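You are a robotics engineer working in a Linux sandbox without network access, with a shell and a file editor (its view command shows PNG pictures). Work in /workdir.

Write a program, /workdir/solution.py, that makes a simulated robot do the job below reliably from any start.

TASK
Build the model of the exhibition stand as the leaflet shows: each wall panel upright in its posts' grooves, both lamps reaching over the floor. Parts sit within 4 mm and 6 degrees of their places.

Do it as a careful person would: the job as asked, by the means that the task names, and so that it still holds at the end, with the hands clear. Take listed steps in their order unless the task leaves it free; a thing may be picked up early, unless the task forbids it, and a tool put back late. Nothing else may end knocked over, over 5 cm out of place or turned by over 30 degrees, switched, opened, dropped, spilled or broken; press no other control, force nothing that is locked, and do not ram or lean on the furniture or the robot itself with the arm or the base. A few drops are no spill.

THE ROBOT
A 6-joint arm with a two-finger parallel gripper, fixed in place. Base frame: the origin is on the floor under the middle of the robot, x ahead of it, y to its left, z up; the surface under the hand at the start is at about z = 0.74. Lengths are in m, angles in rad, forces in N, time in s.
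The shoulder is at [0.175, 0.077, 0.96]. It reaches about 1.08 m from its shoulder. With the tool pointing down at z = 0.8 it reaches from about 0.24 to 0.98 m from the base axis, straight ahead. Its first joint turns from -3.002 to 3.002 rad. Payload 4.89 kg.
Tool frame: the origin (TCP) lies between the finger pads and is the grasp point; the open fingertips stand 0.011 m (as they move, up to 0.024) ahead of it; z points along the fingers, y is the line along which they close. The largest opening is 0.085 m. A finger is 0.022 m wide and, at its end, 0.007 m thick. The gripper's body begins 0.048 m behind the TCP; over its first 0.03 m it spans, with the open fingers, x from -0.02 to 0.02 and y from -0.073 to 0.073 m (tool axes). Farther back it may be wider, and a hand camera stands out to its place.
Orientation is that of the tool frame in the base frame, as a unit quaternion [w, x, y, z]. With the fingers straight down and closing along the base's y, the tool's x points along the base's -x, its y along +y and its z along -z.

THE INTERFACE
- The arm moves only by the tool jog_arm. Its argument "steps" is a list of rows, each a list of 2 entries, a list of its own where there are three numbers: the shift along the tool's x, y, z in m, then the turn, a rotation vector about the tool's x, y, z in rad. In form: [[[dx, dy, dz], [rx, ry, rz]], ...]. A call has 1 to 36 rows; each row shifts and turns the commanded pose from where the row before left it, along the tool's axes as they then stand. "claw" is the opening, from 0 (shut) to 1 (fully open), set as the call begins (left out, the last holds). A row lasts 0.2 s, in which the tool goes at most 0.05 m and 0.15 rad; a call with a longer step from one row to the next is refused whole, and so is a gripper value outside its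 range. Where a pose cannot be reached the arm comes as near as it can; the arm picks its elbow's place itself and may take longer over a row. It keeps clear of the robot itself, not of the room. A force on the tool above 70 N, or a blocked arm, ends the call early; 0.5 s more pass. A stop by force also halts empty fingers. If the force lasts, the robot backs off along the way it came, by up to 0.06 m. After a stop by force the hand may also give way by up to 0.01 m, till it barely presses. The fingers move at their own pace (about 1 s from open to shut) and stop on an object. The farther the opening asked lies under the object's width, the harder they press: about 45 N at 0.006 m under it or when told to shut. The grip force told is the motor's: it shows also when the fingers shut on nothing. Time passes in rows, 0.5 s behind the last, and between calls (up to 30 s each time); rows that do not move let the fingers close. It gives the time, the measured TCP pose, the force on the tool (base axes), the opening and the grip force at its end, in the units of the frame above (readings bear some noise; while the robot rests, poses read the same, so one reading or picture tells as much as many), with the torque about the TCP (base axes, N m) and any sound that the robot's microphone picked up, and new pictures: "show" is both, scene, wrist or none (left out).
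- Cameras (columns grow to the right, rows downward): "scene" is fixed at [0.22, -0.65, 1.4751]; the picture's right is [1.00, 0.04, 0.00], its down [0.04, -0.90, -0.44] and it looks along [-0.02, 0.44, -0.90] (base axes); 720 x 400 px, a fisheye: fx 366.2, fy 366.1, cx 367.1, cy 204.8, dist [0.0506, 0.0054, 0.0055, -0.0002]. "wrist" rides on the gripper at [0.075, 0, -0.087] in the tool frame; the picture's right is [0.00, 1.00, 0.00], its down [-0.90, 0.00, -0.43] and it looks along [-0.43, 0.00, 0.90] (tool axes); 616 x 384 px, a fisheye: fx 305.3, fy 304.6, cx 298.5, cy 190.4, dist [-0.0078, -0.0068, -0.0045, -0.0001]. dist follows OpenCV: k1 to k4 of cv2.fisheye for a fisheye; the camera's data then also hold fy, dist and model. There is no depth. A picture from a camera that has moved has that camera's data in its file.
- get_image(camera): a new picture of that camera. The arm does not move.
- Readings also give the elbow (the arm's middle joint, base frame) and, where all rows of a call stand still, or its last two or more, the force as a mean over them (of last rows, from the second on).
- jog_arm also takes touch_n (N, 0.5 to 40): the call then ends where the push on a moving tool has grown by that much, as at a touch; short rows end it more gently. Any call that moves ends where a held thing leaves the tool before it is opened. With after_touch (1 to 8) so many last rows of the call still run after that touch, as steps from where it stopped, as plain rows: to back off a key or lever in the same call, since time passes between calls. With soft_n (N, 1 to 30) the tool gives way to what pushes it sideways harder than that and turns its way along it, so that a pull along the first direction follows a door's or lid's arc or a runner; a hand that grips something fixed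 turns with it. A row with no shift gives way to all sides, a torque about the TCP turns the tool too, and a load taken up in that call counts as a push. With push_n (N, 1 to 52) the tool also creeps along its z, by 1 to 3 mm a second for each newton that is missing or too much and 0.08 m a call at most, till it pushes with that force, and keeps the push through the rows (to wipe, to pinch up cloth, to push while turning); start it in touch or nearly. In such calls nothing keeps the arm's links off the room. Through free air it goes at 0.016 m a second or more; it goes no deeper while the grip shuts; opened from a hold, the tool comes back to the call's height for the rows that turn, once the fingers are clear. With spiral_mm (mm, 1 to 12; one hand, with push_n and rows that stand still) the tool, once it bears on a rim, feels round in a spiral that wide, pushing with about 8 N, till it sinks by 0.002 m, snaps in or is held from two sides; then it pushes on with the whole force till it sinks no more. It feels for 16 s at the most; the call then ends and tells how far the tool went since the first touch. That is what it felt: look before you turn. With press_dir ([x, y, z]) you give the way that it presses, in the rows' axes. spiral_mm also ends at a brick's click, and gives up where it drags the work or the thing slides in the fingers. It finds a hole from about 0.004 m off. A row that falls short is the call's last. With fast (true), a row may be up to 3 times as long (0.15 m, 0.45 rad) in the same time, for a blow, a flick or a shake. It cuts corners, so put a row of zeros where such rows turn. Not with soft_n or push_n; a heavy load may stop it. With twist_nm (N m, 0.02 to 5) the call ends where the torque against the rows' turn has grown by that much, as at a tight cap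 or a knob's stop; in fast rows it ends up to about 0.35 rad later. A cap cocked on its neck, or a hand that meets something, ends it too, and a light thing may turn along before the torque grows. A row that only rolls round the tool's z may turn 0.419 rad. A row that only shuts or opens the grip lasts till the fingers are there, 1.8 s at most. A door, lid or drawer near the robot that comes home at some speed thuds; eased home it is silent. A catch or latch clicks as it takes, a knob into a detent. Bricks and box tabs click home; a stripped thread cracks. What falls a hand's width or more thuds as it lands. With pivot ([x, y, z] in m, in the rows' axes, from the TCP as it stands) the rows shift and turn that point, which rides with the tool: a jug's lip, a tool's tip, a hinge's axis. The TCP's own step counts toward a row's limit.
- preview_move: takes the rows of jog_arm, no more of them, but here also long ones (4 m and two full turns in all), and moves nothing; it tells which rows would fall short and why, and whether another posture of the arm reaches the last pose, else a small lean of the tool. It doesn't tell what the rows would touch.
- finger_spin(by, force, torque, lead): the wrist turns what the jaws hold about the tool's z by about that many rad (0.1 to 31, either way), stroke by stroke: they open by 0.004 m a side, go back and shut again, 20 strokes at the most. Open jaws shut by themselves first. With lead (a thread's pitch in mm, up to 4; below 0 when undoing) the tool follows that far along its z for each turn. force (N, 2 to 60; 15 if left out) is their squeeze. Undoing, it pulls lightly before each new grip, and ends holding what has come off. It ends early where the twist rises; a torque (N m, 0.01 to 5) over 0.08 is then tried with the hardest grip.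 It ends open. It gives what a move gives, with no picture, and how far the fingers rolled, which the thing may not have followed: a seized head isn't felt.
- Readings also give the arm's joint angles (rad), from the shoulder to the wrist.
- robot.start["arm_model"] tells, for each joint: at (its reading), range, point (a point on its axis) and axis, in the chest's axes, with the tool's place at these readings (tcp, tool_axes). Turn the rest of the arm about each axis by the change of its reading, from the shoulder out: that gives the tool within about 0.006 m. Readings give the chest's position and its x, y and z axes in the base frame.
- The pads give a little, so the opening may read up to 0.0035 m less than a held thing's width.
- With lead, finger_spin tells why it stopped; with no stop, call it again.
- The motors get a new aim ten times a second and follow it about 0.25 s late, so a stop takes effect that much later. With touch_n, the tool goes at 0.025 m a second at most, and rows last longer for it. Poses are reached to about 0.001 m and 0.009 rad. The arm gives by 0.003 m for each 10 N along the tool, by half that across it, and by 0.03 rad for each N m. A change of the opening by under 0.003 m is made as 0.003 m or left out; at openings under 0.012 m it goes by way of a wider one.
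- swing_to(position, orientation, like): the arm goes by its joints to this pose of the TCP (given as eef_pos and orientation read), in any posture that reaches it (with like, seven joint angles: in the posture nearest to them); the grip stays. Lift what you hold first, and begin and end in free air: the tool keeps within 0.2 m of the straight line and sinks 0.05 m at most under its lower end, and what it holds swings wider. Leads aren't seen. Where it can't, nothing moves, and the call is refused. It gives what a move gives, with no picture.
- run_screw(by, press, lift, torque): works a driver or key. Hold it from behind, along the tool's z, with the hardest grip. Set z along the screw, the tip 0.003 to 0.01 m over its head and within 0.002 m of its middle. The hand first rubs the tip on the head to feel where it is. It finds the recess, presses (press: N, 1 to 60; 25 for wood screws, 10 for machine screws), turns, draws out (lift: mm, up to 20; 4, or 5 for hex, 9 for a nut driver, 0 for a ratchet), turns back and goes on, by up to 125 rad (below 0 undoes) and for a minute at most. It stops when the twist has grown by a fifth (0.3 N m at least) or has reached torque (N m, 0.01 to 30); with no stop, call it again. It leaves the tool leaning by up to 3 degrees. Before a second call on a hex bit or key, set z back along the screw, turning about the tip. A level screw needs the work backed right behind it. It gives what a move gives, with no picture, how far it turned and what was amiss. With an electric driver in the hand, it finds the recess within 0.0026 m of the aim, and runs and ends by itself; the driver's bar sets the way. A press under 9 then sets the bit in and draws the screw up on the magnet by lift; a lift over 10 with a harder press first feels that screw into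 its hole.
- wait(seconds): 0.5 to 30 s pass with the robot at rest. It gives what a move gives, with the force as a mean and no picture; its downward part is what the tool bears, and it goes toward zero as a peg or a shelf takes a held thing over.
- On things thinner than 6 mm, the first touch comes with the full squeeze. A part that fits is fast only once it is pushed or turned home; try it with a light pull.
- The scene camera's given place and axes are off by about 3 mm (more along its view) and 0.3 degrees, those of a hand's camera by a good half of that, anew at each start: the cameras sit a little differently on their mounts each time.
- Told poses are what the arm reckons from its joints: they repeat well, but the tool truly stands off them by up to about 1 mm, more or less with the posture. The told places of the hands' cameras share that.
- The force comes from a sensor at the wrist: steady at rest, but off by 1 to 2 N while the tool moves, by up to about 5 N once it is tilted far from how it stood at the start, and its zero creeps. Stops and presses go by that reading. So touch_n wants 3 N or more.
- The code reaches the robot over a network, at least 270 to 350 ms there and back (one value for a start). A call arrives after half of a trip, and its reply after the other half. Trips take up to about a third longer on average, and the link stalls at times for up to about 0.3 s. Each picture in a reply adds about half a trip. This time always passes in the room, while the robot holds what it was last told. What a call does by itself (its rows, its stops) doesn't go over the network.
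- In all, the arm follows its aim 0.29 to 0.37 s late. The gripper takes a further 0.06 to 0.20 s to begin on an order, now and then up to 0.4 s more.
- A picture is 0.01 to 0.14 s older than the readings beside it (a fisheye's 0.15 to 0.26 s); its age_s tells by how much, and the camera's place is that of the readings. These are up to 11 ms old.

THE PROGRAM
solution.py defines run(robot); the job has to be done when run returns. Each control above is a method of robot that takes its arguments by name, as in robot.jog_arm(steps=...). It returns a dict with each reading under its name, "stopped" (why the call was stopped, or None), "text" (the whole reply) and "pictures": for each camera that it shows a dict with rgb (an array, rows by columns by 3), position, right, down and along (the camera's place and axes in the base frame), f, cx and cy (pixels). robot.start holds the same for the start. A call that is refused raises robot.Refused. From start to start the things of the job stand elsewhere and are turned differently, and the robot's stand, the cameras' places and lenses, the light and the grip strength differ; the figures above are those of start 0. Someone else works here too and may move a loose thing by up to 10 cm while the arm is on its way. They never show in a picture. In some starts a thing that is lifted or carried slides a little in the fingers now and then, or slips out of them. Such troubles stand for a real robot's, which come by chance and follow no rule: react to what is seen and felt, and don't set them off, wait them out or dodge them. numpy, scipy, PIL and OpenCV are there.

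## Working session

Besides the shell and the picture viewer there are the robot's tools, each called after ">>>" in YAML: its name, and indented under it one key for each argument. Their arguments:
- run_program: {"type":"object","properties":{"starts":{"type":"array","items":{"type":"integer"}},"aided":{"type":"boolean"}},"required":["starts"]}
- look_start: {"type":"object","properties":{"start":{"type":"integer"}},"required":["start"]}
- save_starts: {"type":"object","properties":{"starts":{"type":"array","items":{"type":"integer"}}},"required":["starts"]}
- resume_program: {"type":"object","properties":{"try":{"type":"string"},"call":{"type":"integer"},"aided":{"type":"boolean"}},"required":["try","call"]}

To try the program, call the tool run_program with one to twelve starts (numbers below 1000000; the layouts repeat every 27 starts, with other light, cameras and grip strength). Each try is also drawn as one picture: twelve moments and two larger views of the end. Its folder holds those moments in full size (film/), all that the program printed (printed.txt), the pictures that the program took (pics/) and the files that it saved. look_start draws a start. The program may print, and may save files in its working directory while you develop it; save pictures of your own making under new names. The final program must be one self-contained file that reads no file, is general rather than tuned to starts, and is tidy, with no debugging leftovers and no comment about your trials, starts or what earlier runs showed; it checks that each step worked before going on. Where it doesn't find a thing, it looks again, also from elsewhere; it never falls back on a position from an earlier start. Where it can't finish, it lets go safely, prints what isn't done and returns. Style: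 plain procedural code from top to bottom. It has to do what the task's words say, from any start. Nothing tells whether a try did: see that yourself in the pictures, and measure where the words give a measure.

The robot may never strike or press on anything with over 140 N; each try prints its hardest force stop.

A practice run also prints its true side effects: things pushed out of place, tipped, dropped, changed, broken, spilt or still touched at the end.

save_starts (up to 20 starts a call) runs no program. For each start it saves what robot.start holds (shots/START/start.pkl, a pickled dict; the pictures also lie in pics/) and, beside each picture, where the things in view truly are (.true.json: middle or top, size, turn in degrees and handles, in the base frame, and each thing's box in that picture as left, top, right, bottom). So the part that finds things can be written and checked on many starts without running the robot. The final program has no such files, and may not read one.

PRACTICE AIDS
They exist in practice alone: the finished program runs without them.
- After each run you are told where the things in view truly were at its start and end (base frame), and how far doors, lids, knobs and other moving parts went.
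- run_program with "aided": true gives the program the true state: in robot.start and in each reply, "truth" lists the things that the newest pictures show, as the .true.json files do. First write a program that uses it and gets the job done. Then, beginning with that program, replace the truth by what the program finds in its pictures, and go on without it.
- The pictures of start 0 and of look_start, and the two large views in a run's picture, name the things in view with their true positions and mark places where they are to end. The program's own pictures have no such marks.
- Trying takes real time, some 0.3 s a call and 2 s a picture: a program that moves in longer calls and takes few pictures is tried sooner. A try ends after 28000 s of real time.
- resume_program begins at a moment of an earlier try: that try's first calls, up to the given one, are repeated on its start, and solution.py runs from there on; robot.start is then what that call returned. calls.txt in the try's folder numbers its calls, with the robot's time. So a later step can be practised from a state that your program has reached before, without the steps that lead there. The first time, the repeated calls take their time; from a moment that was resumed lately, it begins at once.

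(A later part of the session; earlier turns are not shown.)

```bash
cd /workdir/dev; ls; ls ../runs | tail -15; diff -rq src src_bak_036; wc -l src/*
```

```text
base.py
build.py
cache
cache_bak_024
cal0.npy
cam.py
cols.pkl
dbg.py
dims.py
drops.py
e1.py
e2.py
e3.py
e4.py
e_.py
ed.py
fit0.py
kin.py
lamps.py
lay.py
lg.py
m.png
m1.png
m2.png
o0.txt
o1.txt
o2.txt
src
src_bak_019
src_bak_022
src_bak_024
src_bak_025
src_bak_027
src_bak_034
src_bak_036
t1.py
t10.py
t100.py
t101.py
t102.py
t103.py
t11.py
t12.py
t13.py
t14.py
t15.py
t16.py
t17.py
t18.py
t19.py
t2.py
t20.py
t21.py
t22.py
t23.py
t24.py
t25.py
t26.py
t3.py
t30.py
t31.py
t32.py
t33.py
t34.py
t35.py
t36.py
t37.py
t38.py
t39.py
t4.py
t40.py
t41.py
t42.py
t43.py
t44.py
t45.py
t5.py
t50.py
t51.py
t52.py
t53.py
t54.py
t55.py
t56.py
t57.py
t58.py
t59.py
t6.py
t60.py
t61.py
t62.py
t63.py
t64.py
t65.py
t66.py
t67.py
t68.py
t69.py
t7.py
t70.py
t71.py
t72.py
t73.py
t8.py
t80.py
t81.py
t82.py
t83.py
t84.py
t85.py
t86.py
t87.py
t88.py
t89.py
t9.py
t90.py
t91.py
t92.py
t93.py
t94.py
t95.py
t96.py
t97.py
t98.py
t99.py
wd.py
x_cal.py
x_drop.py
x_e1.py
x_e2.py
x_log.py
x_pull.py
x_q.py
x_q2.py
x_res.py
x_run1.py
x_survey.py
x_t.py
035_start351
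035_start352
035_start353
036_start400
036_start401
036_start402
036_start403
036_start404
036_start405
036_start406
036_start407
036_start408
036_start409
036_start410
036_start411
Files src/20_parts.py and src_bak_036/20_parts.py differ
Files src/60_moves.py and src_bak_036/60_moves.py differ
Files src/65_world.py and src_bak_036/65_world.py differ
Files src/75_survey.py and src_bak_036/75_survey.py differ
Files src/80_grasps.py and src_bak_036/80_grasps.py differ
Files src/85_handle.py and src_bak_036/85_handle.py differ
Files src/87_ahead.py and src_bak_036/87_ahead.py differ
Files src/90_run.py and src_bak_036/90_run.py differ
   155 src/10_geometry.py
   140 src/20_parts.py
    37 src/30_camera.py
    97 src/40_fit.py
   170 src/45_search.py
    28 src/47_calibrate.py
   144 src/50_arm.py
   103 src/60_moves.py
    64 src/65_world.py
   108 src/70_routes.py
    68 src/72_fallen.py
   250 src/75_survey.py
   140 src/80_grasps.py
   325 src/85_handle.py
   152 src/87_ahead.py
    79 src/90_run.py
  2060 total
```

```bash
cd /workdir/dev; cat src/10_geometry.py src/20_parts.py src/30_camera.py src/40_fit.py
```

```text
"""Builds the model of the exhibition stand in the order of its leaflet.

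Every part is found in pictures of the wrist camera by fitting its shape to the
edges and colours there.  Grasps and ways are planned on a model of the arm.
A held part is measured again over its place, felt into it, let go only once it
is seated, and then looked at.  Lengths are in metres unless a name says mm.
"""
import copy
import functools
import itertools
from dataclasses import dataclass
from types import SimpleNamespace

import cv2
import numpy as np
from scipy.ndimage import binary_fill_holes
from scipy.spatial import ConvexHull
from scipy.spatial.transform import Rotation

MM = 0.001
DEG = np.pi / 180
X, Y, Z = np.eye(3)


# ---------------------------------------------------------------- poses

def unit(v):
    return np.asarray(v, float) / np.linalg.norm(v, axis=-1, keepdims=True)


def pose(place=(0, 0, 0), axes=np.eye(3)):
    T = np.eye(4)
    T[:3, :3], T[:3, 3] = axes, place
    return T


def turn(vector):
    return pose(axes=cv2.Rodrigues(np.array(vector, float))[0])


def turn_vector(T):
    return Rotation.from_matrix(T[:3, :3]).as_rotvec()


def inverse(T):
    return pose(-T[:3, :3].T @ T[:3, 3], T[:3, :3].T)


def carry(T, points):
    return np.asarray(points) @ T[:3, :3].T + T[:3, 3]


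def moved(T, shift):
    return pose(shift) @ T


def turned_about(point, vector):
    return pose(point) @ turn(vector) @ pose(-np.asarray(point, float))


def flat_pose(x, y, z, yaw):
    return pose((x, y, z)) @ turn(Z * yaw)


def yaw_of(T):
    return np.arctan2(T[1, 0], T[0, 0])


def between(A, B, share):
    axes = A[:3, :3] @ turn(share * turn_vector(inverse(A) @ B))[:3, :3]
    return pose(A[:3, 3] + share * (B[:3, 3] - A[:3, 3]), axes)


def apart(A, B):
    """Distance and angle between two poses."""
    return np.linalg.norm(A[:3, 3] - B[:3, 3]), np.linalg.norm(turn_vector(inverse(A) @ B))


# ---------------------------------------------------------------- shapes

def solid(corners_mm, colour):
    """A convex solid: its corners, the planes of its faces and its edges."""
    corners = np.array(corners_mm, float) * MM
    hull = ConvexHull(corners)
    planes, face = np.unique(hull.equations.round(6) + 0.0, axis=0, return_inverse=True)
    edges = []
    for a, (triangle, others) in enumerate(zip(hull.simplices, hull.neighbors)):
        for k, b in enumerate(others):
            if face[a] < face[b]:
                edges.append((*np.delete(triangle, k), face[a], face[b]))
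    return {"corners": corners, "planes": planes, "edges": edges, "colour": colour,
            "triangles": list(zip(hull.simplices, face))}


def box(xs, ys, zs, colour=None):
    return solid(list(itertools.product(xs, ys, zs)), colour)


def block(width, depth, zs, colour=None, at=(0, 0)):
    return box((at[0] - width / 2, at[0] + width / 2), (at[1] - depth / 2, at[1] + depth / 2), zs, colour)


def ring(diameter, z, at=(0, 0), count=20):
    angles = np.arange(count) * 2 * np.pi / count
    return [(at[0] + diameter / 2 * np.cos(a), at[1] + diameter / 2 * np.sin(a), z) for a in angles]


def disc(diameter, zs, colour, at=(0, 0)):
    return solid(ring(diameter, zs[0], at) + ring(diameter, zs[1], at), colour)


def shape(solids, spacing=2.0 * MM, least=2, hints=()):
    """Solids with points along their edges and on their faces, to compare with pictures.
    Hints are further groups of solids that show in slanted views, by their tops or by their sides."""
    edge_rows, face_rows, colours = [], [], []
    chance = np.random.default_rng(0)
    for body in solids:
        corners, planes = body["corners"], body["planes"]
        for i, j, a, b in body["edges"]:
            length = np.linalg.norm(corners[j] - corners[i])
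            count = int(np.clip(length / spacing, least, 14 + length / (6 * spacing))) if length > 0.3 * MM else 0
            for share in (np.arange(count) + 1) / (count + 1):
                edge_rows.append([corners[i] + share * (corners[j] - corners[i]),
                                  (corners[j] - corners[i]) / length, planes[a, :3], planes[b, :3]])
        for triangle, face in body["triangles"]:
            a, b, c = corners[triangle]
            area = np.linalg.norm(np.cross(b - a, c - a)) / 2
            for mix in chance.dirichlet((1, 1, 1), chance.poisson(area / (1.5 * spacing) ** 2)):
                face_rows.append([mix @ corners[triangle], planes[face, :3]])
                colours.append(body["colour"])
    edges, faces = np.array(edge_rows), np.array(face_rows)
    bare = ~inside(solids, faces[:, 0] + 0.01 * MM * faces[:, 1]) & np.not_equal(colours, None)
    order = chance.permutation(np.flatnonzero(bare))
    corners = np.vstack([body["corners"] for body in solids])
    return {"solids": solids, "edges": edges, "faces": faces[order], "colours": np.array(colours)[order],
            "low": corners.min(0), "high": corners.max(0), "corners": corners, "hints": [(solids, True), *hints]}


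def inside(solids, points):
    return np.any([(points @ body["planes"][:, :3].T + body["planes"][:, 3] < 0).all(1) for body in solids], axis=0)


def distances_to(solids, eye, directions, skin=0.1 * MM):
    """How far each ray from the eye goes until it meets one of the solids."""
    nearest = np.full(len(directions), np.inf)
    for body in solids:
        offset = body["corners"].mean(0) - eye
        radius = np.linalg.norm(body["corners"] - eye - offset, axis=1).max()
        aimed = np.flatnonzero((directions @ offset) ** 2 > offset @ offset - radius ** 2)
        height = body["planes"] @ np.r_[eye, 1] + skin
        slope = directions[aimed] @ body["planes"][:, :3].T + 1e-12
        enter = np.where(slope < 0, -height / slope, 0).max(1)
        leave = np.where(slope > 0, -height / slope, np.inf).min(1)
        nearest[aimed] = np.minimum(nearest[aimed], np.where((enter < leave) & (leave > 0), enter, np.inf))
    return nearest


# ---------------------------------------------------------------- the kit
# Shapes are in mm, with the origin in the middle of the underside.

POST_HOLES = [(-138, 92), (-46, 92), (46, 92), (138, 92), (-138, -92), (138, -92)]
SLOTS = {"post rack": [(x, y) for y in (-50, 0, 50) for x in (-25, 25)],
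         "panel rack": [(0, y) for y in (-90, -30, 30, 90)]}
FLOOR_TOP = 28


def floor_solids():
    skin = (FLOOR_TOP - 0.04, FLOOR_TOP)
    mark = (FLOOR_TOP, FLOOR_TOP + 0.04)
    pockets = [block(22.6, 22.6, mark, "board", (-90, 35)), block(28.6, 28.6, mark, "board", (85, 35)),
               disc(28.4, mark, "board", (-45, -35)), block(60.6, 25.6, mark, "board", (70, -45))]
    holes = [block(16, 16, mark, "hole", at) for at in POST_HOLES]
    return [block(320, 230, (0, skin[0])), block(320, 230, skin, "slate")] + pockets + holes


def post_solids():
    levels = ((0, 7.4, 2.5), (4, 7.7, 2.2), (150, 7.7, 2.2), (154, 7.4, 2.5))
    bars = [solid([(sx * x, sy * y, z) for z, outer, inner in levels
                   for x in (inner, outer) for y in (inner, outer)], "metal")
            for sx in (-1, 1) for sy in (-1, 1)]
    return bars + [block(7.2, 7.2, (0, 154), "metal")]


def post_rack_solids(filled):
    posts = [block(15.4, 15.4, (30, 158), "metal", at) for at in SLOTS["post rack"] if filled]
    return [block(90, 140, (0, 30), "board")] + posts


def panel_shape(width, colour, stripe="white"):
    return shape([block(width, 3, (0, 120), colour), block(width + 0.08, 3.08, (16.8, 24), stripe)], least=6)


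def panel_rack_solids():
    slots = [block(84, 4, (22, 22.04), None, at) for at in SLOTS["panel rack"]]
    return [block(200, 220, (0, 22), "board")] + slots


def racked_panel_hints():
    return [([block(83, 9, (22, 100), colour, at) for at in SLOTS["panel rack"]], False)
            for colour in ("jade", "orange", "purple")]


def table_solids():
    return [disc(28.2, (0, 7.3), "metal"), disc(7.7, (7.3, 50), "metal"), disc(34, (50, 58), "cork")]


def lamp_solids():
    return [block(22.3, 22.3, (0, 22), "black"),
            box((-1.5, 1.5), (-32, -11.15), (18.5, 21), "metal"),
            solid(ring(11.8, 8.5, (0, -35), 12) + ring(6.8, 20.5, (0, -35), 12), "black")]


def beam_solids():
    caps = [block(22.3, 22.3, (0, 22), "teal", (x, 0)) for x in (-138, 138)]
    return caps + [block(253.7, 9.8, (0, 22), "teal")]


def leaflet_solids():
    sheet = [(x, y + back, z) for x in (-210.5, 210.5) for y, z in ((0, 4), (150, 265)) for back in (0, 1)]
    return [solid(sheet, "paper"), box((-210, 210), (1, 191), (0, 3.5))]


SHAPES = {
    "floor": shape(floor_solids(), 4 * MM),
    "leaflet": shape(leaflet_solids(), 6 * MM),
    "post rack": shape(post_rack_solids(False), 4 * MM),
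    "filled post rack": shape(post_rack_solids(True), 4 * MM),
    "panel rack": shape(panel_rack_solids(), 4 * MM, hints=racked_panel_hints()),
    "table": shape(table_solids(), hints=[(table_solids()[:1], True)]),
    "tower": shape([block(27.6, 27.6, (0, 70.5), "yellow"), block(27.6, 27.6, (70.5, 76), "black")]),
    "plinth": shape([block(21.7, 21.7, (0, 48), "white"), disc(20, (48, 51), "black")]),
    "counter": shape([block(59.6, 24.4, (0, 50), "green"), block(64.4, 28.2, (50, 53), "white")]),
    "post": shape(post_solids()),
    "teal panel": panel_shape(83, "jade"),
    "white panel": panel_shape(83, "white", "jade"),
    "orange panel": panel_shape(83, "orange"),
    "purple panel": panel_shape(175, "purple"),
    "lamp": shape(lamp_solids(), 1.5 * MM),
    "beam": shape(beam_solids()),
}


def handling(widths, grips, depth, turns, end=0):
    return SimpleNamespace(widths=widths, grips=grips, depth=depth * MM, turns=turns, end=end * MM)


# A part's widths across its y and its x, where the jaws can take it so; its grips, each as the x and z
# of the point to hold and how far the fingertips pass it; how deep it goes in; in how many turns it fits;
# and for a long part, how far along its x the camera has to stand to see its end.
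PANEL_GRIPS = [(0, 104, 22), (0, 86, 22), (-15, 90, 22), (15, 90, 22)]
PARTS = {
    "table": handling((34, 34), [(0, 54, 18), (0, 54, 9)], 6, 12),
    "tower": handling((27.6, 27.6), [(0, 64, 20), (0, 68, 8), (0, 55, 5)], 6, 4),
    "plinth": handling((21.7, 21.7), [(0, 38, 18), (0, 42, 8), (0, 33, 2)], 6, 4),
    "counter": handling((28.2, 64.4), [(0, 51, 16), (0, 51, 9), (0, 47, 4)], 6, 2),
    "post": handling((15.4, 15.4), [(0, 142, 21), (0, 130, 21), (0, 116, 21), (0, 103, 14), (0, 90, 9), (0, 90, 0)], 22, 4),
    "teal panel": handling((3, None), PANEL_GRIPS, 132, 2, 50),
    "white panel": handling((3, None), PANEL_GRIPS, 132, 2, 50),
    "orange panel": handling((3, None), PANEL_GRIPS, 132, 2, 50),
    "purple panel": handling((3, None), [(x, z, 22) for z in (104, 88) for x in (-35, 35, 0, -62, 62)], 132, 2, 96),
    "lamp": handling((22.3, 22.3), [(0, 14, 9), (0, 17, 7), (0, 11, 2), (-12.5, 12, 4), (12.5, 12, 4)], 11, 1),
    "beam": handling((9.8, None), [(x, z, 9) for z in (13, 17) for x in (-60, 60, 0)], 11, 2, 127),
}


def middle_of(form):
    return (form["low"] + form["high"]) / 2


def rests_of(kind):
    """The ways in which a part can rest on a level: upright, on one of its sides, or upside down if that shows."""
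    corners, rests = SHAPES[kind]["corners"], [np.eye(4)]
    planes = ConvexHull(corners).equations
    middle = np.r_[0, 0, corners[:, 2].max() / 2]
    for way in (Y, X, -X)[:{1: 3, 2: 2}.get(PARTS[kind].turns, 1)] + (Z,) * int(np.ptp(corners) < 0.12):
        down = planes[np.argmin(planes[:, :3] @ way / (planes @ np.r_[middle, 1])), :3]
        T = turn(unit(np.cross(Z, down) + 1e-6 * X) * np.arccos(-down[2])) @ pose(-middle)
        rests.append(moved(T, -Z * carry(T, corners)[:, 2].min()))
    return rests


def seat(x, y, z, yaw=0):
    return flat_pose(x * MM, y * MM, z * MM, yaw * DEG)


# The leaflet's steps, with the parts' seats in the floor's frame.
STEPS = [
    [("table", seat(-45, -35, 22)), ("tower", seat(85, 35, 22)),
     ("plinth", seat(-90, 35, 22)), ("counter", seat(70, -45, 22))],
    [("post", seat(x, y, 6)) for x, y in POST_HOLES],
    [("teal panel", seat(-92, 92, 28)), ("white panel", seat(0, 92, 28)), ("orange panel", seat(92, 92, 28))],
    [("purple panel", seat(-138, 0, 28, 90))],
    [("lamp", seat(-46, 92, 149)), ("lamp", seat(46, 92, 149))],
    [("beam", seat(0, -92, 149))],
]


# ---------------------------------------------------------------- the camera

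def camera_pose(picture):
    axes = np.array([picture["right"], picture["down"], picture["along"]]).T
    return pose(picture["position"], Rotation.from_matrix(axes).as_matrix())


def to_pixels(view, local):
    """Fisheye projection of points given in the camera's axes."""
    off_axis = np.hypot(local[..., 0], local[..., 1]) + 1e-12
    angle = np.minimum(np.arctan2(off_axis, local[..., 2]), 1.45)
    bent = angle * np.polyval(view["lens"], angle * angle)
    return view["centre"] + view["focal"] * local[..., :2] * (bent / off_axis)[..., None]


def project(view, points):
    return to_pixels(view, carry(inverse(view["eye"]), points))


def rays(view, pixels):
    flat = (np.asarray(pixels, float) - view["centre"]) / view["focal"]
    bent = np.linalg.norm(flat, axis=-1) + 1e-12
    angle = bent
    for _ in range(6):
        angle = bent / np.polyval(view["lens"], np.minimum(angle, 1.45) ** 2)
    local = np.concatenate([flat * (np.sin(angle) / bent)[..., None], np.cos(angle)[..., None]], axis=-1)
    return local @ view["eye"][:3, :3].T


def sample(image, pixels, how=cv2.INTER_LINEAR):
    """The image's values at an array of pixels; zero outside the image."""
    flat = np.reshape(pixels, (-1, 2)).astype(np.float32)
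    padded = np.resize(flat, (len(flat) // 512 + 1, 512, 2))
    values = cv2.remap(image, padded, None, how).reshape(-1, *image.shape[2:])
    return values[:len(flat)].reshape(*np.shape(pixels)[:-1], *image.shape[2:])


# ---------------------------------------------------------------- fitting shapes to edges

def slopes(view):
    """The picture's colour gradients along its columns and rows."""
    if "slopes" not in view:
        smooth = cv2.GaussianBlur(view["rgb"].astype(np.float32), (0, 0), 0.55)
        view["slopes"] = [cv2.Sobel(smooth, -1, dx, 1 - dx, scale=1 / 8) for dx in (1, 0)]
    return view["slopes"]


def in_picture(view, pixels, border=6):
    size = np.array(view["rgb"].shape[1::-1])
    off_axis = np.linalg.norm((pixels - view["centre"]) / view["focal"], axis=-1)
    return ((pixels > border) & (pixels < size - 1 - border)).all(-1) & (off_axis < 0.98)


def first_hits(view, directions, others):
    """Distances along rays from the camera to the fingers or to other things, given as (solids, pose)."""
    nearest = np.full(len(directions), np.inf)
    for solids, T in [(finger_solids(view["opening"]), view["tool"]), *others]:
        eye = carry(inverse(T), view["eye"][:3, 3])
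        nearest = np.minimum(nearest, distances_to(solids, eye, directions @ T[:3, :3]))
    return nearest


def visible_edges(view, form, T, others):
    """The rows of the shape's edges that this view should show."""
    edges = form["edges"]
    sight = carry(inverse(T), view["eye"][:3, 3]) - edges[:, 0]
    facing = np.einsum("nk,njk->nj", unit(sight), edges[:, 2:]) > 0
    rounded = (edges[:, 2] * edges[:, 3]).sum(1) > 0.8
    across = np.abs((unit(sight) * edges[:, 1]).sum(1)) < 0.985
    edges = edges[np.where(rounded, facing[:, 0] ^ facing[:, 1], facing.any(1)) & across]
    edges = edges[in_picture(view, project(view, carry(T, edges[:, 0])))]
    sight = carry(T, edges[:, 0]) - view["eye"][:3, 3]
    hits = first_hits(view, unit(sight), [(form["solids"], T), *others])
    return edges[hits > np.linalg.norm(sight, axis=1)]


def edge_offsets(view, edges, T, reach):
    """For edge points: their places, how many pixels a shift moves them across the edge,
    how many pixels off the picture's edge lies, and how strong that is."""
    points, tangents = carry(T, edges[:, 0]), edges[:, 1] @ T[:3, :3].T
    outward = unit(np.cross(points - view["eye"][:3, 3], tangents))
    pixels, ahead, aside = project(view, np.array([points, points + 1e-5 * tangents, points + 1e-5 * outward]))
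    normals = unit(ahead - pixels)[:, ::-1] * (1, -1)
    leverage = outward * (((aside - pixels) * normals).sum(1) / 1e-5)[:, None]
    steps = np.arange(-reach - 0.5, reach + 0.6, 0.5)
    probes = pixels[:, None] + steps[:, None] * normals[:, None]
    slope = sum(sample(image, probes, cv2.INTER_CUBIC) * normals[:, None, k, None]
                for k, image in enumerate(slopes(view)))
    strength = np.linalg.norm(slope, axis=2)
    before, here, after = strength[:, :-2], strength[:, 1:-1], strength[:, 2:]
    merit = np.where((here >= before) & (here > after), np.sqrt(here), 0) * np.exp(-(steps[1:-1] / reach) ** 2)
    best = np.arange(len(edges)), merit.argmax(1)
    bend = np.minimum(before[best] - 2 * here[best] + after[best], -1e-6)
    offsets = steps[1:-1][best[1]] + np.clip(0.25 * (before[best] - after[best]) / bend, -0.25, 0.25)
    return points, leverage, offsets, np.where(merit[best] > 0, here[best], 0)


def twist_rows(points, leverage, frame):
    """How the offsets change with a small shift and turn in this frame."""
    return np.c_[leverage @ frame[:3, :3], np.cross(points - frame[:3, 3], leverage) @ frame[:3, :3]]


def twisted(frame, twist):
    return frame @ pose(twist[:3]) @ turn(twist[3:]) @ inverse(frame)


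def robust_step(rows, offsets, strength, spread, so_far, reach):
    """A least squares step that heeds the prior spread and disregards stray edges."""
    trust = np.clip((strength - 2) / 6, 0, 1) / 0.6 ** 2
    step = np.zeros(len(spread))
    for scale in np.geomspace(reach / 2, max(reach / 6, 0.35), 6):
        weights = trust / (1 + ((offsets - rows @ step) / scale) ** 2) ** 1.5
        normal = rows.T @ (rows * weights[:, None]) + np.diag(spread ** -2.0)
        step = np.linalg.solve(normal, rows.T @ (weights * offsets) - so_far / spread ** 2)
    return step, np.linalg.inv(normal)


def fit(views, form, T, spread, others=(), frame=None, reaches=(4, 2.5, 1.5)):
    """Moves a shape onto its edges in the views.  The spread tells how far it may shift (mm) and turn
    (degrees) in the frame.  Gives the pose, the share of its edges that agree, and their number."""
    frame = pose(T[:3, 3]) if frame is None else frame
    spread = np.multiply(spread, [MM] * 3 + [DEG] * 3) + 1e-6
    twist, first = np.zeros(6), T
    for reach in reaches:
        found = [edge_offsets(view, visible_edges(view, form, T, others), T, reach) for view in views]
        points, leverage, offsets, strength = map(np.concatenate, zip(*found))
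        rows = twist_rows(points, leverage, moved(frame, frame[:3, :3] @ twist[:3]))
        step, _ = robust_step(rows, offsets, strength, spread, twist, reach)
        twist += step
        T = twisted(frame, twist) @ first
    agree = (np.abs(offsets - rows @ step) < 0.7) & (strength > 4)
    return T, agree.sum() / (len(agree) + 5), agree.sum()
```

```bash
cd /workdir/dev; cat src/45_search.py src/47_calibrate.py src/50_arm.py src/60_moves.py
```

```text
# ---------------------------------------------------------------- searching by colour

# How each material looks from above, and how much darker it is on a side.  The counter's top shades its sides.
PALETTE = {"slate": (117, 125, 132), "board": (152, 129, 95), "black": (82, 84, 83), "metal": (232, 232, 225),
           "white": (240, 241, 238), "cork": (200, 170, 129), "yellow": (225, 192, 66), "green": (84, 168, 165),
           "teal": (82, 157, 151), "jade": (78, 146, 138), "orange": (215, 130, 68), "purple": (125, 98, 165),
           "paper": (165, 165, 155), "hole": (52, 46, 38)}
SHADE = {**dict.fromkeys(PALETTE, (0.6, 0.565, 0.49)), "green": (0.545, 0.435, 0.36)}
BENCH = (193, 179, 144)
GOOD = 0.5
UPRIGHT = (8, 8, 1, 0.1, 0.1, 20)


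def tones(rgb):
    """Brightness and two hues, as logarithms."""
    red, green, blue = np.moveaxis(np.log(np.asarray(rgb, np.float32) + 15), -1, 0)
    return np.stack([(red + green + blue) / 3, red - green, blue - green], axis=-1)


def bench_gain(rgb):
    """The gains that give the bench, which is the largest bright area, its usual colour.
    A colour that is cut off at full brightness goes by blue."""
    pixels = rgb.reshape(-1, 3).astype(float)
    low, high = np.percentile(pixels.sum(1), (75, 95))
    colour = np.median(pixels[(pixels.sum(1) >= low) & (pixels.sum(1) <= high)] + 1e-6, axis=0)
    return np.where(colour > 250, (BENCH / colour).min(), BENCH / colour)


def slate_gain(views, floor):
    """The gains that give the floor's top its usual colour."""
    points = carry(floor, SHAPES["floor"]["faces"][SHAPES["floor"]["colours"] == "slate", 0])
    shown = [(view["rgb"], project(view, points)[in_picture(view, project(view, points))]) for view in views]
    return PALETTE["slate"] / np.median(np.vstack([sample(rgb, pixels) for rgb, pixels in shown if len(pixels)]), axis=0)


def likeness(view, colour, from_above):
    """A picture of how well each pixel matches a material, from 0 to 1.  A strong hue may show stronger still."""
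    if "tones" not in view:
        view["tones"] = tones(cv2.GaussianBlur(view["rgb"], (0, 0), 0.6) * view["gain"])
    if (colour, from_above) not in view:
        wanted = tones(np.minimum(np.multiply(PALETTE[colour], 1 if from_above else SHADE[colour]), 255 * view["gain"]))
        contrast, off = wanted - tones(BENCH), view["tones"] - wanted
        leeway = 0.04 + 0.2 * np.abs(contrast)
        leeway[0] = 0.2 if from_above and colour != "metal" else 0.33
        stronger = (off * contrast > 0) & (np.abs(contrast) > (9, 0.3, 0.3))
        view[colour, from_above] = np.exp(-0.5 * ((off / leeway / (1 + 3 * stronger)) ** 2).sum(-1)).astype(np.float32)
    return view[colour, from_above]


def colour_match(views, form, T, others):
    """How well the visible faces have their colours, each material counting alike.  Metal mirrors on its sides."""
    faces, colours = form["faces"][:400], form["colours"][:400]
    points, normals = carry(T, faces[:, 0]), faces[:, 1] @ T[:3, :3].T
    kinds = np.char.add(colours.astype(str), np.where(normals[:, 2] > 0.4, " top", " side"))
    scores = {kind: [] for kind in kinds}
    for view in views:
        sight, pixels = points - view["eye"][:3, 3], project(view, points)
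        shown = in_picture(view, pixels) & ((unit(sight) * normals).sum(1) < -0.25)
        shown &= first_hits(view, unit(sight), [(form["solids"], T), *others]) > np.linalg.norm(sight, axis=1)
        patch = {"rgb": sample(view["rgb"], pixels)[None], "gain": view["gain"]}
        patch["tones"] = tones(patch["rgb"] * view["gain"])
        for kind in set(kinds[shown]) - {"metal side"}:
            match = likeness(patch, kind.split()[0], kind.endswith("top"))[0]
            scores[kind] += match[shown & (kinds == kind)].tolist()
    weights = np.sqrt([len(values) for values in scores.values()])
    return weights @ [np.mean(values or 0) for values in scores.values()] / (weights.sum() + 1)


def depth_map(view, others):
    """Distances to the fingers and to known things, for every second pixel."""
    rows, columns = view["rgb"].shape[:2]
    pixels = np.stack(np.meshgrid(np.arange(0, columns, 2), np.arange(0, rows, 2)), axis=-1)
    depth = first_hits(view, rays(view, pixels).reshape(-1, 3), others).reshape(pixels.shape[:2])
    depth[~in_picture(view, pixels)] = 0
    return cv2.erode(np.minimum(depth, 9).astype(np.float32), np.ones((2, 2)))


def colour_layer(views, depths, grid, colour, from_above):
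    """How well the views agree that a material lies at each point of a grid."""
    total, count = 0, 0.6
    for view, depth in zip(views, depths):
        pixels = project(view, grid)
        distance = np.linalg.norm(grid - view["eye"][:3, 3], axis=-1)
        weight = (sample(depth, pixels / 2, cv2.INTER_NEAREST) > distance - 4 * MM) * np.minimum(0.45 / distance, 1.5)
        total, count = total + weight * sample(likeness(view, colour, from_above), pixels), count + weight
    return (total / count).astype(np.float32)


def square_grid(centre, cell, cells):
    ticks = np.arange(-cells, cells + 1) * cell
    return np.stack(np.meshgrid(centre[0] + ticks, centre[1] + ticks, centre[2]), axis=-1)[:, :, 0]


def stencils(solids, rest, cell, cells):
    """Solids from straight above: for each material and height, a filter that answers to its outline."""
    eye = carry(inverse(rest), Z * 100)
    directions = unit(carry(inverse(rest), square_grid((0, 0, 0), cell / 2, 2 * cells).reshape(-1, 3)) - eye)
    heights = np.array([100 - distances_to([body], eye, directions, 0) for body in solids])
    colours = np.array([body["colour"] or "" for body in solids])[heights.argmax(0)]
    heights = heights.max(0)
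    levels = np.round((heights.max() - heights) / max(heights.max() / 6, 4 * MM))
    covered = (heights > -1) & (colours != "")
    for colour, level in sorted(set(zip(colours[covered], levels[covered]))):
        mask = covered & (colours == colour) & (levels == level)
        whole, part = (cv2.pyrDown(m.reshape(4 * cells + 1, -1).astype(np.float32))
                       for m in (covered & (colours == colour) & (np.abs(levels - level) < 1.5), mask))
        outline = (whole - 0.85 * cv2.GaussianBlur(whole, (0, 0), 2.5)) * np.clip(
            cv2.GaussianBlur(part, (0, 0), 2.5) / (cv2.GaussianBlur(whole, (0, 0), 2.5) + 1e-4), 0, 1)
        yield colour, heights[mask].mean(), outline / (outline[outline > 0].sum() + 1) ** 0.6


def likely_poses(views, depths, form, rest, centre, radius, count):
    """Places and turns, within a square round the centre, where the shape's upper faces match the views."""
    corners = carry(rest, form["corners"])
    cell = np.clip(np.ptp(corners, axis=0)[:2].min() / 9, 2.5 * MM, 6 * MM)
    reach = np.linalg.norm(corners[:, :2], axis=1).max()
    rim, inner = int(reach / cell) + 6, int(radius / cell)
    layers = [(colour_layer(views, depths, square_grid(centre + Z * height, cell, inner + rim), colour, top), stencil)
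              for solids, top in form["hints"] for colour, height, stencil in stencils(solids, rest, cell, rim)]
    best, best_yaw = np.full((2, 2 * inner + 1, 2 * inner + 1), -9, np.float32)
    for yaw in np.linspace(0, 360, int(3 * reach / cell) + 8, endpoint=False):
        spin = cv2.getRotationMatrix2D((rim, rim), -yaw, 1)
        score = sum(cv2.matchTemplate(layer, cv2.warpAffine(stencil, spin, stencil.shape), cv2.TM_CCORR)
                    for layer, stencil in layers)
        best_yaw[score > best] = yaw * DEG
        best = np.maximum(best, score)
    rows, columns = np.nonzero((best == cv2.dilate(best, np.ones((7, 7)))) & (best > 0.25 * best.max()))
    order = np.argsort(-best[rows, columns])[:count]
    return [flat_pose(centre[0] + (x - inner) * cell, centre[1] + (y - inner) * cell, centre[2], best_yaw[y, x]) @ rest
            for y, x in zip(rows[order], columns[order])]


def overlaps(form, T, others):
    middles = [body["corners"].mean(0) for body in form["solids"]]
    return any(inside(solids, carry(inverse(U) @ T, middles)).any() for solids, U in others)


def judge(views, form, T, spread, others):
    """Fits a shape and rates the outcome by its edges and colours.  Its room must not be taken already."""
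    T, agreement, _ = fit(views, form, T, spread, others, pose(carry(T, middle_of(form))), (6, 4, 2.5, 1.5))
    return 0 if overlaps(form, T, others) else agreement * np.sqrt(colour_match(views, form, T, others)), T


def best_of(rated):
    return max(rated, key=lambda pair: pair[0], default=(0, None))


def search(views, form, rest, centre, radius, others, quarters):
    """The rating and the pose of the best match for a shape that rests on the level of the centre.
    Guesses are tried in their quarter turns till one is good; a weak best is fitted again from all round it."""
    def best_turned(T, shift=(0, 0, 0)):
        middle = carry(T, middle_of(form))
        return best_of(judge(views, form, moved(turned_about(middle, Z * k * np.pi / 2) @ T, shift), spread, others)
                       for k in quarters)

    spread = UPRIGHT if np.allclose(rest, np.eye(4)) else (8, 8, 4, 4, 4, 20)
    depths = [depth_map(view, others) for view in views]
    guesses = [T for T in likely_poses(views, depths, form, rest, centre, radius, 40) if not overlaps(form, T, others)]
    guesses[2:] = sorted(guesses[2:], key=lambda T: -colour_match(views, form, T, others))
    best = best_of(map(best_turned, guesses[:2]))
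    for guess in guesses[2:2 + 24 // len(quarters)]:
        if best[0] < GOOD:
            best = best_of([best, best_turned(guess)])
    step = np.clip(np.linalg.norm(form["high"] - form["low"]) / 25, 3 * MM, 10 * MM)
    for way in (X, -X, Y, -Y, X + Y, -X - Y, X - Y, Y - X):
        if 0 < best[0] < GOOD:
            best = best_of([best, best_turned(best[1], step * way)])
    return best


# ---------------------------------------------------------------- the camera's true place on the hand

def calibrate(views, floor):
    """Fits the floor, the camera's mount and a small error of each tool pose to views of the floor.
    Sets the views' eyes right, and gives the floor's pose and the mount's correction."""
    spread = np.r_[[10 * MM] * 2, 2 * MM, [0.001] * 2, 0.05, [2.5 * MM] * 2, 4 * MM, [0.006] * 3,
                   np.tile([0.6 * MM] * 3 + [0.0008] * 3, len(views))]
    twists = np.zeros((2 + len(views), 6))
    first, eyes = floor, [view["eye"] for view in views]
    for reach in (8, 5, 3, 2, 1.5, 1.5):
        found = []
        for k, view in enumerate(views):
            edges = visible_edges(view, SHAPES["floor"], floor, [])
            points, leverage, offsets, strength = edge_offsets(view, edges, floor, reach)
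            rows = np.zeros((len(edges), *twists.shape))
            rows[:, 0] = twist_rows(points, leverage, pose(floor[:3, 3]))
            rows[:, 1] = -twist_rows(points, leverage, view["eye"])
            rows[:, 2 + k] = -twist_rows(points, leverage, view["tool"])
            found.append((rows.reshape(-1, twists.size), offsets, strength))
        step, _ = robust_step(*map(np.concatenate, zip(*found)), spread, twists.ravel(), reach)
        twists += step.reshape(-1, 6)
        floor = twisted(pose(first[:3, 3]), twists[0]) @ first
        correction = twisted(np.eye(4), twists[1])
        for view, eye, twist in zip(views, eyes, twists[2:]):
            view["eye"] = twisted(view["tool"], twist) @ eye @ correction
    return floor, correction


# ---------------------------------------------------------------- the arm's geometry

FULL_OPENING = 0.085


def arm_sizes(start):
    model = start["arm_model"]
    points = np.array(model["point"])[[0, 1, 3, 4, 5, 6]]
    across = np.array(model["axis"][1])
    flat = points - np.outer((points - points[0]) @ across, across)
    return {"foot": points[0] + np.round(start["chest position"], 3),
            "upper": np.linalg.norm(flat[2] - flat[1]), "fore": np.linalg.norm(flat[3] - flat[2]),
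            "side": (points[4] - points[0]) @ across, "wrist": np.linalg.norm(flat[5] - flat[4] + (
                np.array(model["tool_axes"][2]) * ((flat[4] - flat[5]) @ model["tool_axes"][2]))),
            "hand": (np.array(model["tcp"]) - points[4]) @ model["tool_axes"][2],
            "range": np.array(model["range"])[[0, 1, 3, 4, 5, 6]]}


def turns(axis, angles):
    return Rotation.from_rotvec(np.outer(angles, axis)).as_matrix()


def joints_for(arm, tools):
    """Joint angles (elbow up) for tool poses, and how much reach is left; below 0 there is none."""
    tools = np.reshape(tools, (-1, 4, 4))
    wrist = tools[:, :3, 3] - arm["hand"] * tools[:, :3, 2] - arm["foot"]
    radius = np.maximum(np.hypot(wrist[:, 0], wrist[:, 1]), arm["side"] + MM)
    swing = np.arctan2(wrist[:, 1], wrist[:, 0]) - np.arcsin(arm["side"] / radius)
    axes = turns(Z, -swing) @ tools[:, :3, :3]
    lean = np.arcsin(np.clip(-axes[:, 1, 2], -1, 1))
    pitch = np.arctan2(-axes[:, 0, 2], -axes[:, 2, 2])
    rest = turns(X, lean) @ turns(Y, -pitch) @ axes
    roll = np.arctan2(rest[:, 1, 0], -rest[:, 0, 0])
    out = np.sqrt(radius ** 2 - arm["side"] ** 2) - arm["wrist"] * np.cos(pitch)
    up = wrist[:, 2] + arm["wrist"] * np.sin(pitch)
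    span, upper, fore = np.hypot(out, up), arm["upper"], arm["fore"]
    elbow = np.arccos(np.clip((span ** 2 - upper ** 2 - fore ** 2) / (2 * upper * fore), -1, 1))
    shoulder = np.arctan2(out, up) - np.arctan2(fore * np.sin(elbow), upper + fore * np.cos(elbow))
    joints = np.c_[swing, shoulder, elbow, shoulder + elbow - pitch, lean + np.pi / 2, roll]
    inside = ((joints > arm["range"][:, 0] + 0.04) & (joints < arm["range"][:, 1] - 0.04)).all(1)
    usable = inside & (np.abs(lean) < 68 * DEG) & (elbow < 2.6)
    return joints, np.where(usable, upper + fore - span - 3 * MM, -1.0)


def arm_frames(arm, joints):
    """Poses of the upper arm, the forearm, the wrist and the tool at these joint angles."""
    joints = np.reshape(joints, (-1, 6))
    frames = np.tile(np.eye(4), (4, len(joints), 1, 1))
    plane = turns(Z, joints[:, 0])
    pitches = np.cumsum(joints[:, 1:4] * (1, 1, -1), axis=1)
    for k in range(3):
        frames[k, :, :3, :3] = plane @ turns(Y, pitches[:, k])
    frames[3, :, :3, :3] = (frames[2, :, :3, :3] @ turns(X, np.pi / 2 - joints[:, 4])
                            @ np.diag([-1.0, 1.0, -1.0]) @ turns(Z, joints[:, 5]))
    frames[0, :, :3, 3] = arm["foot"]
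    frames[1, :, :3, 3] = frames[0, :, :3, 3] + arm["upper"] * frames[0, :, :3, 2]
    frames[2, :, :3, 3] = frames[1, :, :3, 3] + arm["fore"] * frames[1, :, :3, 2]
    frames[3, :, :3, 3] = (frames[2, :, :3, 3] + frames[2, :, :3, :3] @ (arm["wrist"], arm["side"], 0)
                           + arm["hand"] * frames[3, :, :3, 2])
    return frames


def bounds(low, high, T=np.eye(4)):
    """A box as its middle's pose and its half sizes."""
    low, high = np.asarray(low, float), np.asarray(high, float)
    return T @ pose((low + high) / 2), (high - low) / 2


def fingertip_ahead(opening):
    """The fingers swing forward as they shut."""
    link = 0.05715
    return 0.011 + 0.93 * (np.sqrt(link ** 2 - (opening / 2 - 0.0049) ** 2) - 0.043)


def finger_limits(opening):
    """Boxes round the pads, the fingers and their links, in the tool frame."""
    half, tip = opening / 2, fingertip_ahead(opening)
    limits = []
    for side in (-1, 1):
        for x, inner, outer, back, front in ((0.011, 0, 0.008, 0.040, 0), (0.0115, 0.002, 0.016, 0.050, 0.013),
                                             (0.0195, 0.003, 0.034, 0.075, 0.036)):
            ys = sorted((side * (half + inner), side * (half + outer)))
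            limits.append(((-x, ys[0], tip - back), (x, ys[1], tip - front)))
    return limits


@functools.lru_cache(maxsize=None)
def finger_solids(opening):
    """What of the hand hides things from its camera."""
    limits = finger_limits(opening) + [((-0.02, -0.075, -0.1), (0.02, 0.075, -0.056))]
    return [box(*np.transpose([low, high]) / MM + (-0.5, 0.5)) for low, high in limits]


def body_boxes(opening):
    """The gripper's body, the camera, the housing opposite to it and the knuckles, in the tool frame."""
    return [bounds((-0.040, -0.045, -0.300), (0.040, 0.045, -0.075)),
            bounds((0.035, -0.023, -0.130), (0.100, 0.023, -0.078)),
            bounds((-0.058, -0.022, -0.120), (-0.035, 0.022, -0.081)),
            bounds((-0.020, -0.066 - opening / 10, -0.100), (0.020, 0.066 + opening / 10, -0.048))]


def hand_boxes(opening):
    return body_boxes(opening) + [bounds(low, high) for low, high in finger_limits(opening)]


LINK_BOXES = [(0, bounds((-0.055, 0.075, -0.06), (0.055, 0.20, 0.485))),
              (1, bounds((-0.045, -0.04, -0.06), (0.045, 0.055, 0.392))),
              (2, bounds((-0.04, -0.06, -0.04), (0.04, 0.175, 0.04))),
              (2, bounds((-0.06, 0.094, -0.04), (0.14, 0.174, 0.04)))]


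def gaps(frames, halves, obstacles):
    """For each of many boxes, a lower bound of its distance from the obstacles, up to 0.05 m."""
    nearest = np.full(len(frames), 0.05)
    others = np.array([T for T, _ in obstacles])
    other_halves = np.array([half for _, half in obstacles])
    local = np.einsum("mji,nmj->nmi", others[:, :3, :3], frames[:, None, :3, 3] - others[None, :, :3, 3])
    rough = np.linalg.norm(np.maximum(np.abs(local) - other_halves, 0), axis=2)
    n, m = np.nonzero(rough - np.linalg.norm(halves, axis=1)[:, None] < 0.05)
    A, B = frames[n, :3, :3].transpose(0, 2, 1), others[m, :3, :3].transpose(0, 2, 1)
    crossed = np.cross(A[:, :, None], B[:, None, :]).reshape(-1, 9, 3)
    lengths = np.linalg.norm(crossed, axis=2, keepdims=True)
    axes = np.concatenate([A, B, np.where(lengths > 1e-3, crossed / (lengths + 1e-12), A[:, :1])], axis=1)
    spread = (np.abs(axes @ A.transpose(0, 2, 1)) @ halves[n, :, None]
              + np.abs(axes @ B.transpose(0, 2, 1)) @ other_halves[m, :, None])
    offset = np.abs(axes @ (frames[n, :3, 3] - others[m, :3, 3])[:, :, None])
    np.minimum.at(nearest, n, (offset - spread).max(axis=(1, 2)))
    return nearest


def clearance(arm, joints, tool_boxes, obstacles):
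    """The room left between the obstacles and the arm with its tool's boxes, at each set of joint angles."""
    frames = arm_frames(arm, joints)
    boxes = LINK_BOXES + [(3, b) for b in tool_boxes]
    placed = np.concatenate([frames[link] @ T for link, (T, _) in boxes])
    halves = np.repeat([half for _, (_, half) in boxes], frames.shape[1], axis=0)
    return gaps(placed, halves, obstacles).reshape(len(boxes), -1).min(0)


def upright_tool(place, heading, tilt=0.0):
    """Fingers down, with the camera looking along the heading; a tilt turns the fingers that way too."""
    return flat_pose(*place, heading) @ turn(Y * (np.pi - tilt))


# ---------------------------------------------------------------- moving

class Trouble(Exception):
    """A step that did not work out."""


def take_reply(job, reply):
    job.reply = reply
    w, x, y, z = reply["orientation"]
    job.tool = pose(reply["eef_pos"], Rotation.from_quat([x, y, z, w]).as_matrix())
    job.width = reply["grip_width"]


def has_hold(job):
    return job.width > job.grasp.width / 2


def jog(job, poses, **options):
    """Runs through the poses, one row each, and keeps track of where the arm is aimed."""
    for first in range(0, len(poses), 36):
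        stations = [job.aim] + list(poses[first:first + 36])
        steps = [inverse(A) @ B for A, B in zip(stations, stations[1:])]
        rows = [[step[:3, 3].round(7).tolist(), turn_vector(step).round(7).tolist()] for step in steps]
        now = {key: value for key, value in options.items() if key != "show" or first + 36 >= len(poses)}
        take_reply(job, job.robot.jog_arm(steps=rows, **now))
        job.aim = stations[-1]
        distance, angle = apart(job.tool, job.aim)
        arrived = not job.reply["stopped"] and distance < (8 + 0.3 * options.get("touch_n", 0)) * MM and angle < 0.06
        if not arrived:
            fine = [between(A, B, share) for A, B in zip(stations, stations[1:]) for share in np.linspace(0, 1, 26)]
            job.aim = min(fine, key=lambda T: np.dot(apart(T, job.tool), (1, 0.05)))
        if job.held and not has_hold(job):
            raise Trouble(f"the {job.held.kind} slipped out of the fingers")
        if not arrived:
            return False
    return True


def settle_aim(job):
    """In free air the arm stands within a millimetre and half a degree of its aim."""
    shift = job.tool[:3, 3] - job.aim[:3, 3]
    twist = turn_vector(job.tool @ inverse(job.aim))
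    job.aim = pose(job.aim[:3, 3] + shift - np.clip(shift, -0.9 * MM, 0.9 * MM),
                   turn(twist - np.clip(twist, -0.007, 0.007))[:3, :3] @ job.aim[:3, :3])


def line(A, B, step=0.04):
    distance, angle = apart(A, B)
    count = int(max(distance / step, angle / (3.3 * step))) + 1
    return [between(A, B, (k + 1) / count) for k in range(count)]


def arc(arm, A, B, step=0.04):
    """Poses from A to B, evenly in the joints."""
    ends = joints_for(arm, [A, B])[0]
    count = 1
    while True:
        poses = arm_frames(arm, np.linspace(*ends, count + 1))[3]
        sizes = np.array([apart(P, Q) for P, Q in zip(poses, poses[1:])]) / (step, 3.3 * step)
        if sizes.max() <= 1.1:
            return list(poses[1:-1]) + [B]
        count = int(count * sizes.max()) + 1


def glide(job, poses, **options):
    """A move through free air, which has to arrive."""
    arrived = jog(job, poses, **options)
    settle_aim(job)
    if not arrived:
        raise Trouble("the arm did not arrive: " + (job.reply["stopped"] or "it fell short"))


def snap(job, poses=(), **options):
    """Takes a picture with the wrist camera, after a move if one is given."""
    last = poses[-1] if len(poses) else job.aim
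    glide(job, list(poses) + [last] * 4, show="wrist", **options)
    picture = job.reply["pictures"]["wrist"]
    return {"rgb": picture["rgb"], "tool": job.tool, "eye": job.tool @ job.mount, "opening": job.width,
            "focal": np.array([picture["f"], picture["fy"]]), "centre": np.array([picture["cx"], picture["cy"]]),
            "lens": np.r_[picture["dist"][::-1], 1.0], "gain": job.gain}


def polar(job, radius, bearing, z):
    return np.r_[job.arm["foot"][:2] + radius * np.array([np.cos(bearing), np.sin(bearing)]), z]


def bearing_of(job, point):
    """The distance and the direction of a point from the arm's first axis."""
    x, y = point[:2] - job.arm["foot"][:2]
    return np.hypot(x, y), np.arctan2(y, x)


def begin(robot):
    job = SimpleNamespace(robot=robot, arm=arm_sizes(robot.start), gain=np.ones(3), level=0.74, things=[],
                          held=None, floor=None, bench=None, floor_drawn=False, bad_grasps=[],
                          chance=np.random.default_rng(0))
    take_reply(job, robot.start)
    job.tool[:3, :3] = Rotation.from_matrix(np.transpose(robot.start["arm_model"]["tool_axes"])).as_matrix()
    job.aim = job.tool
    job.mount = inverse(job.tool) @ camera_pose(robot.start["pictures"]["wrist"])
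    return job
```

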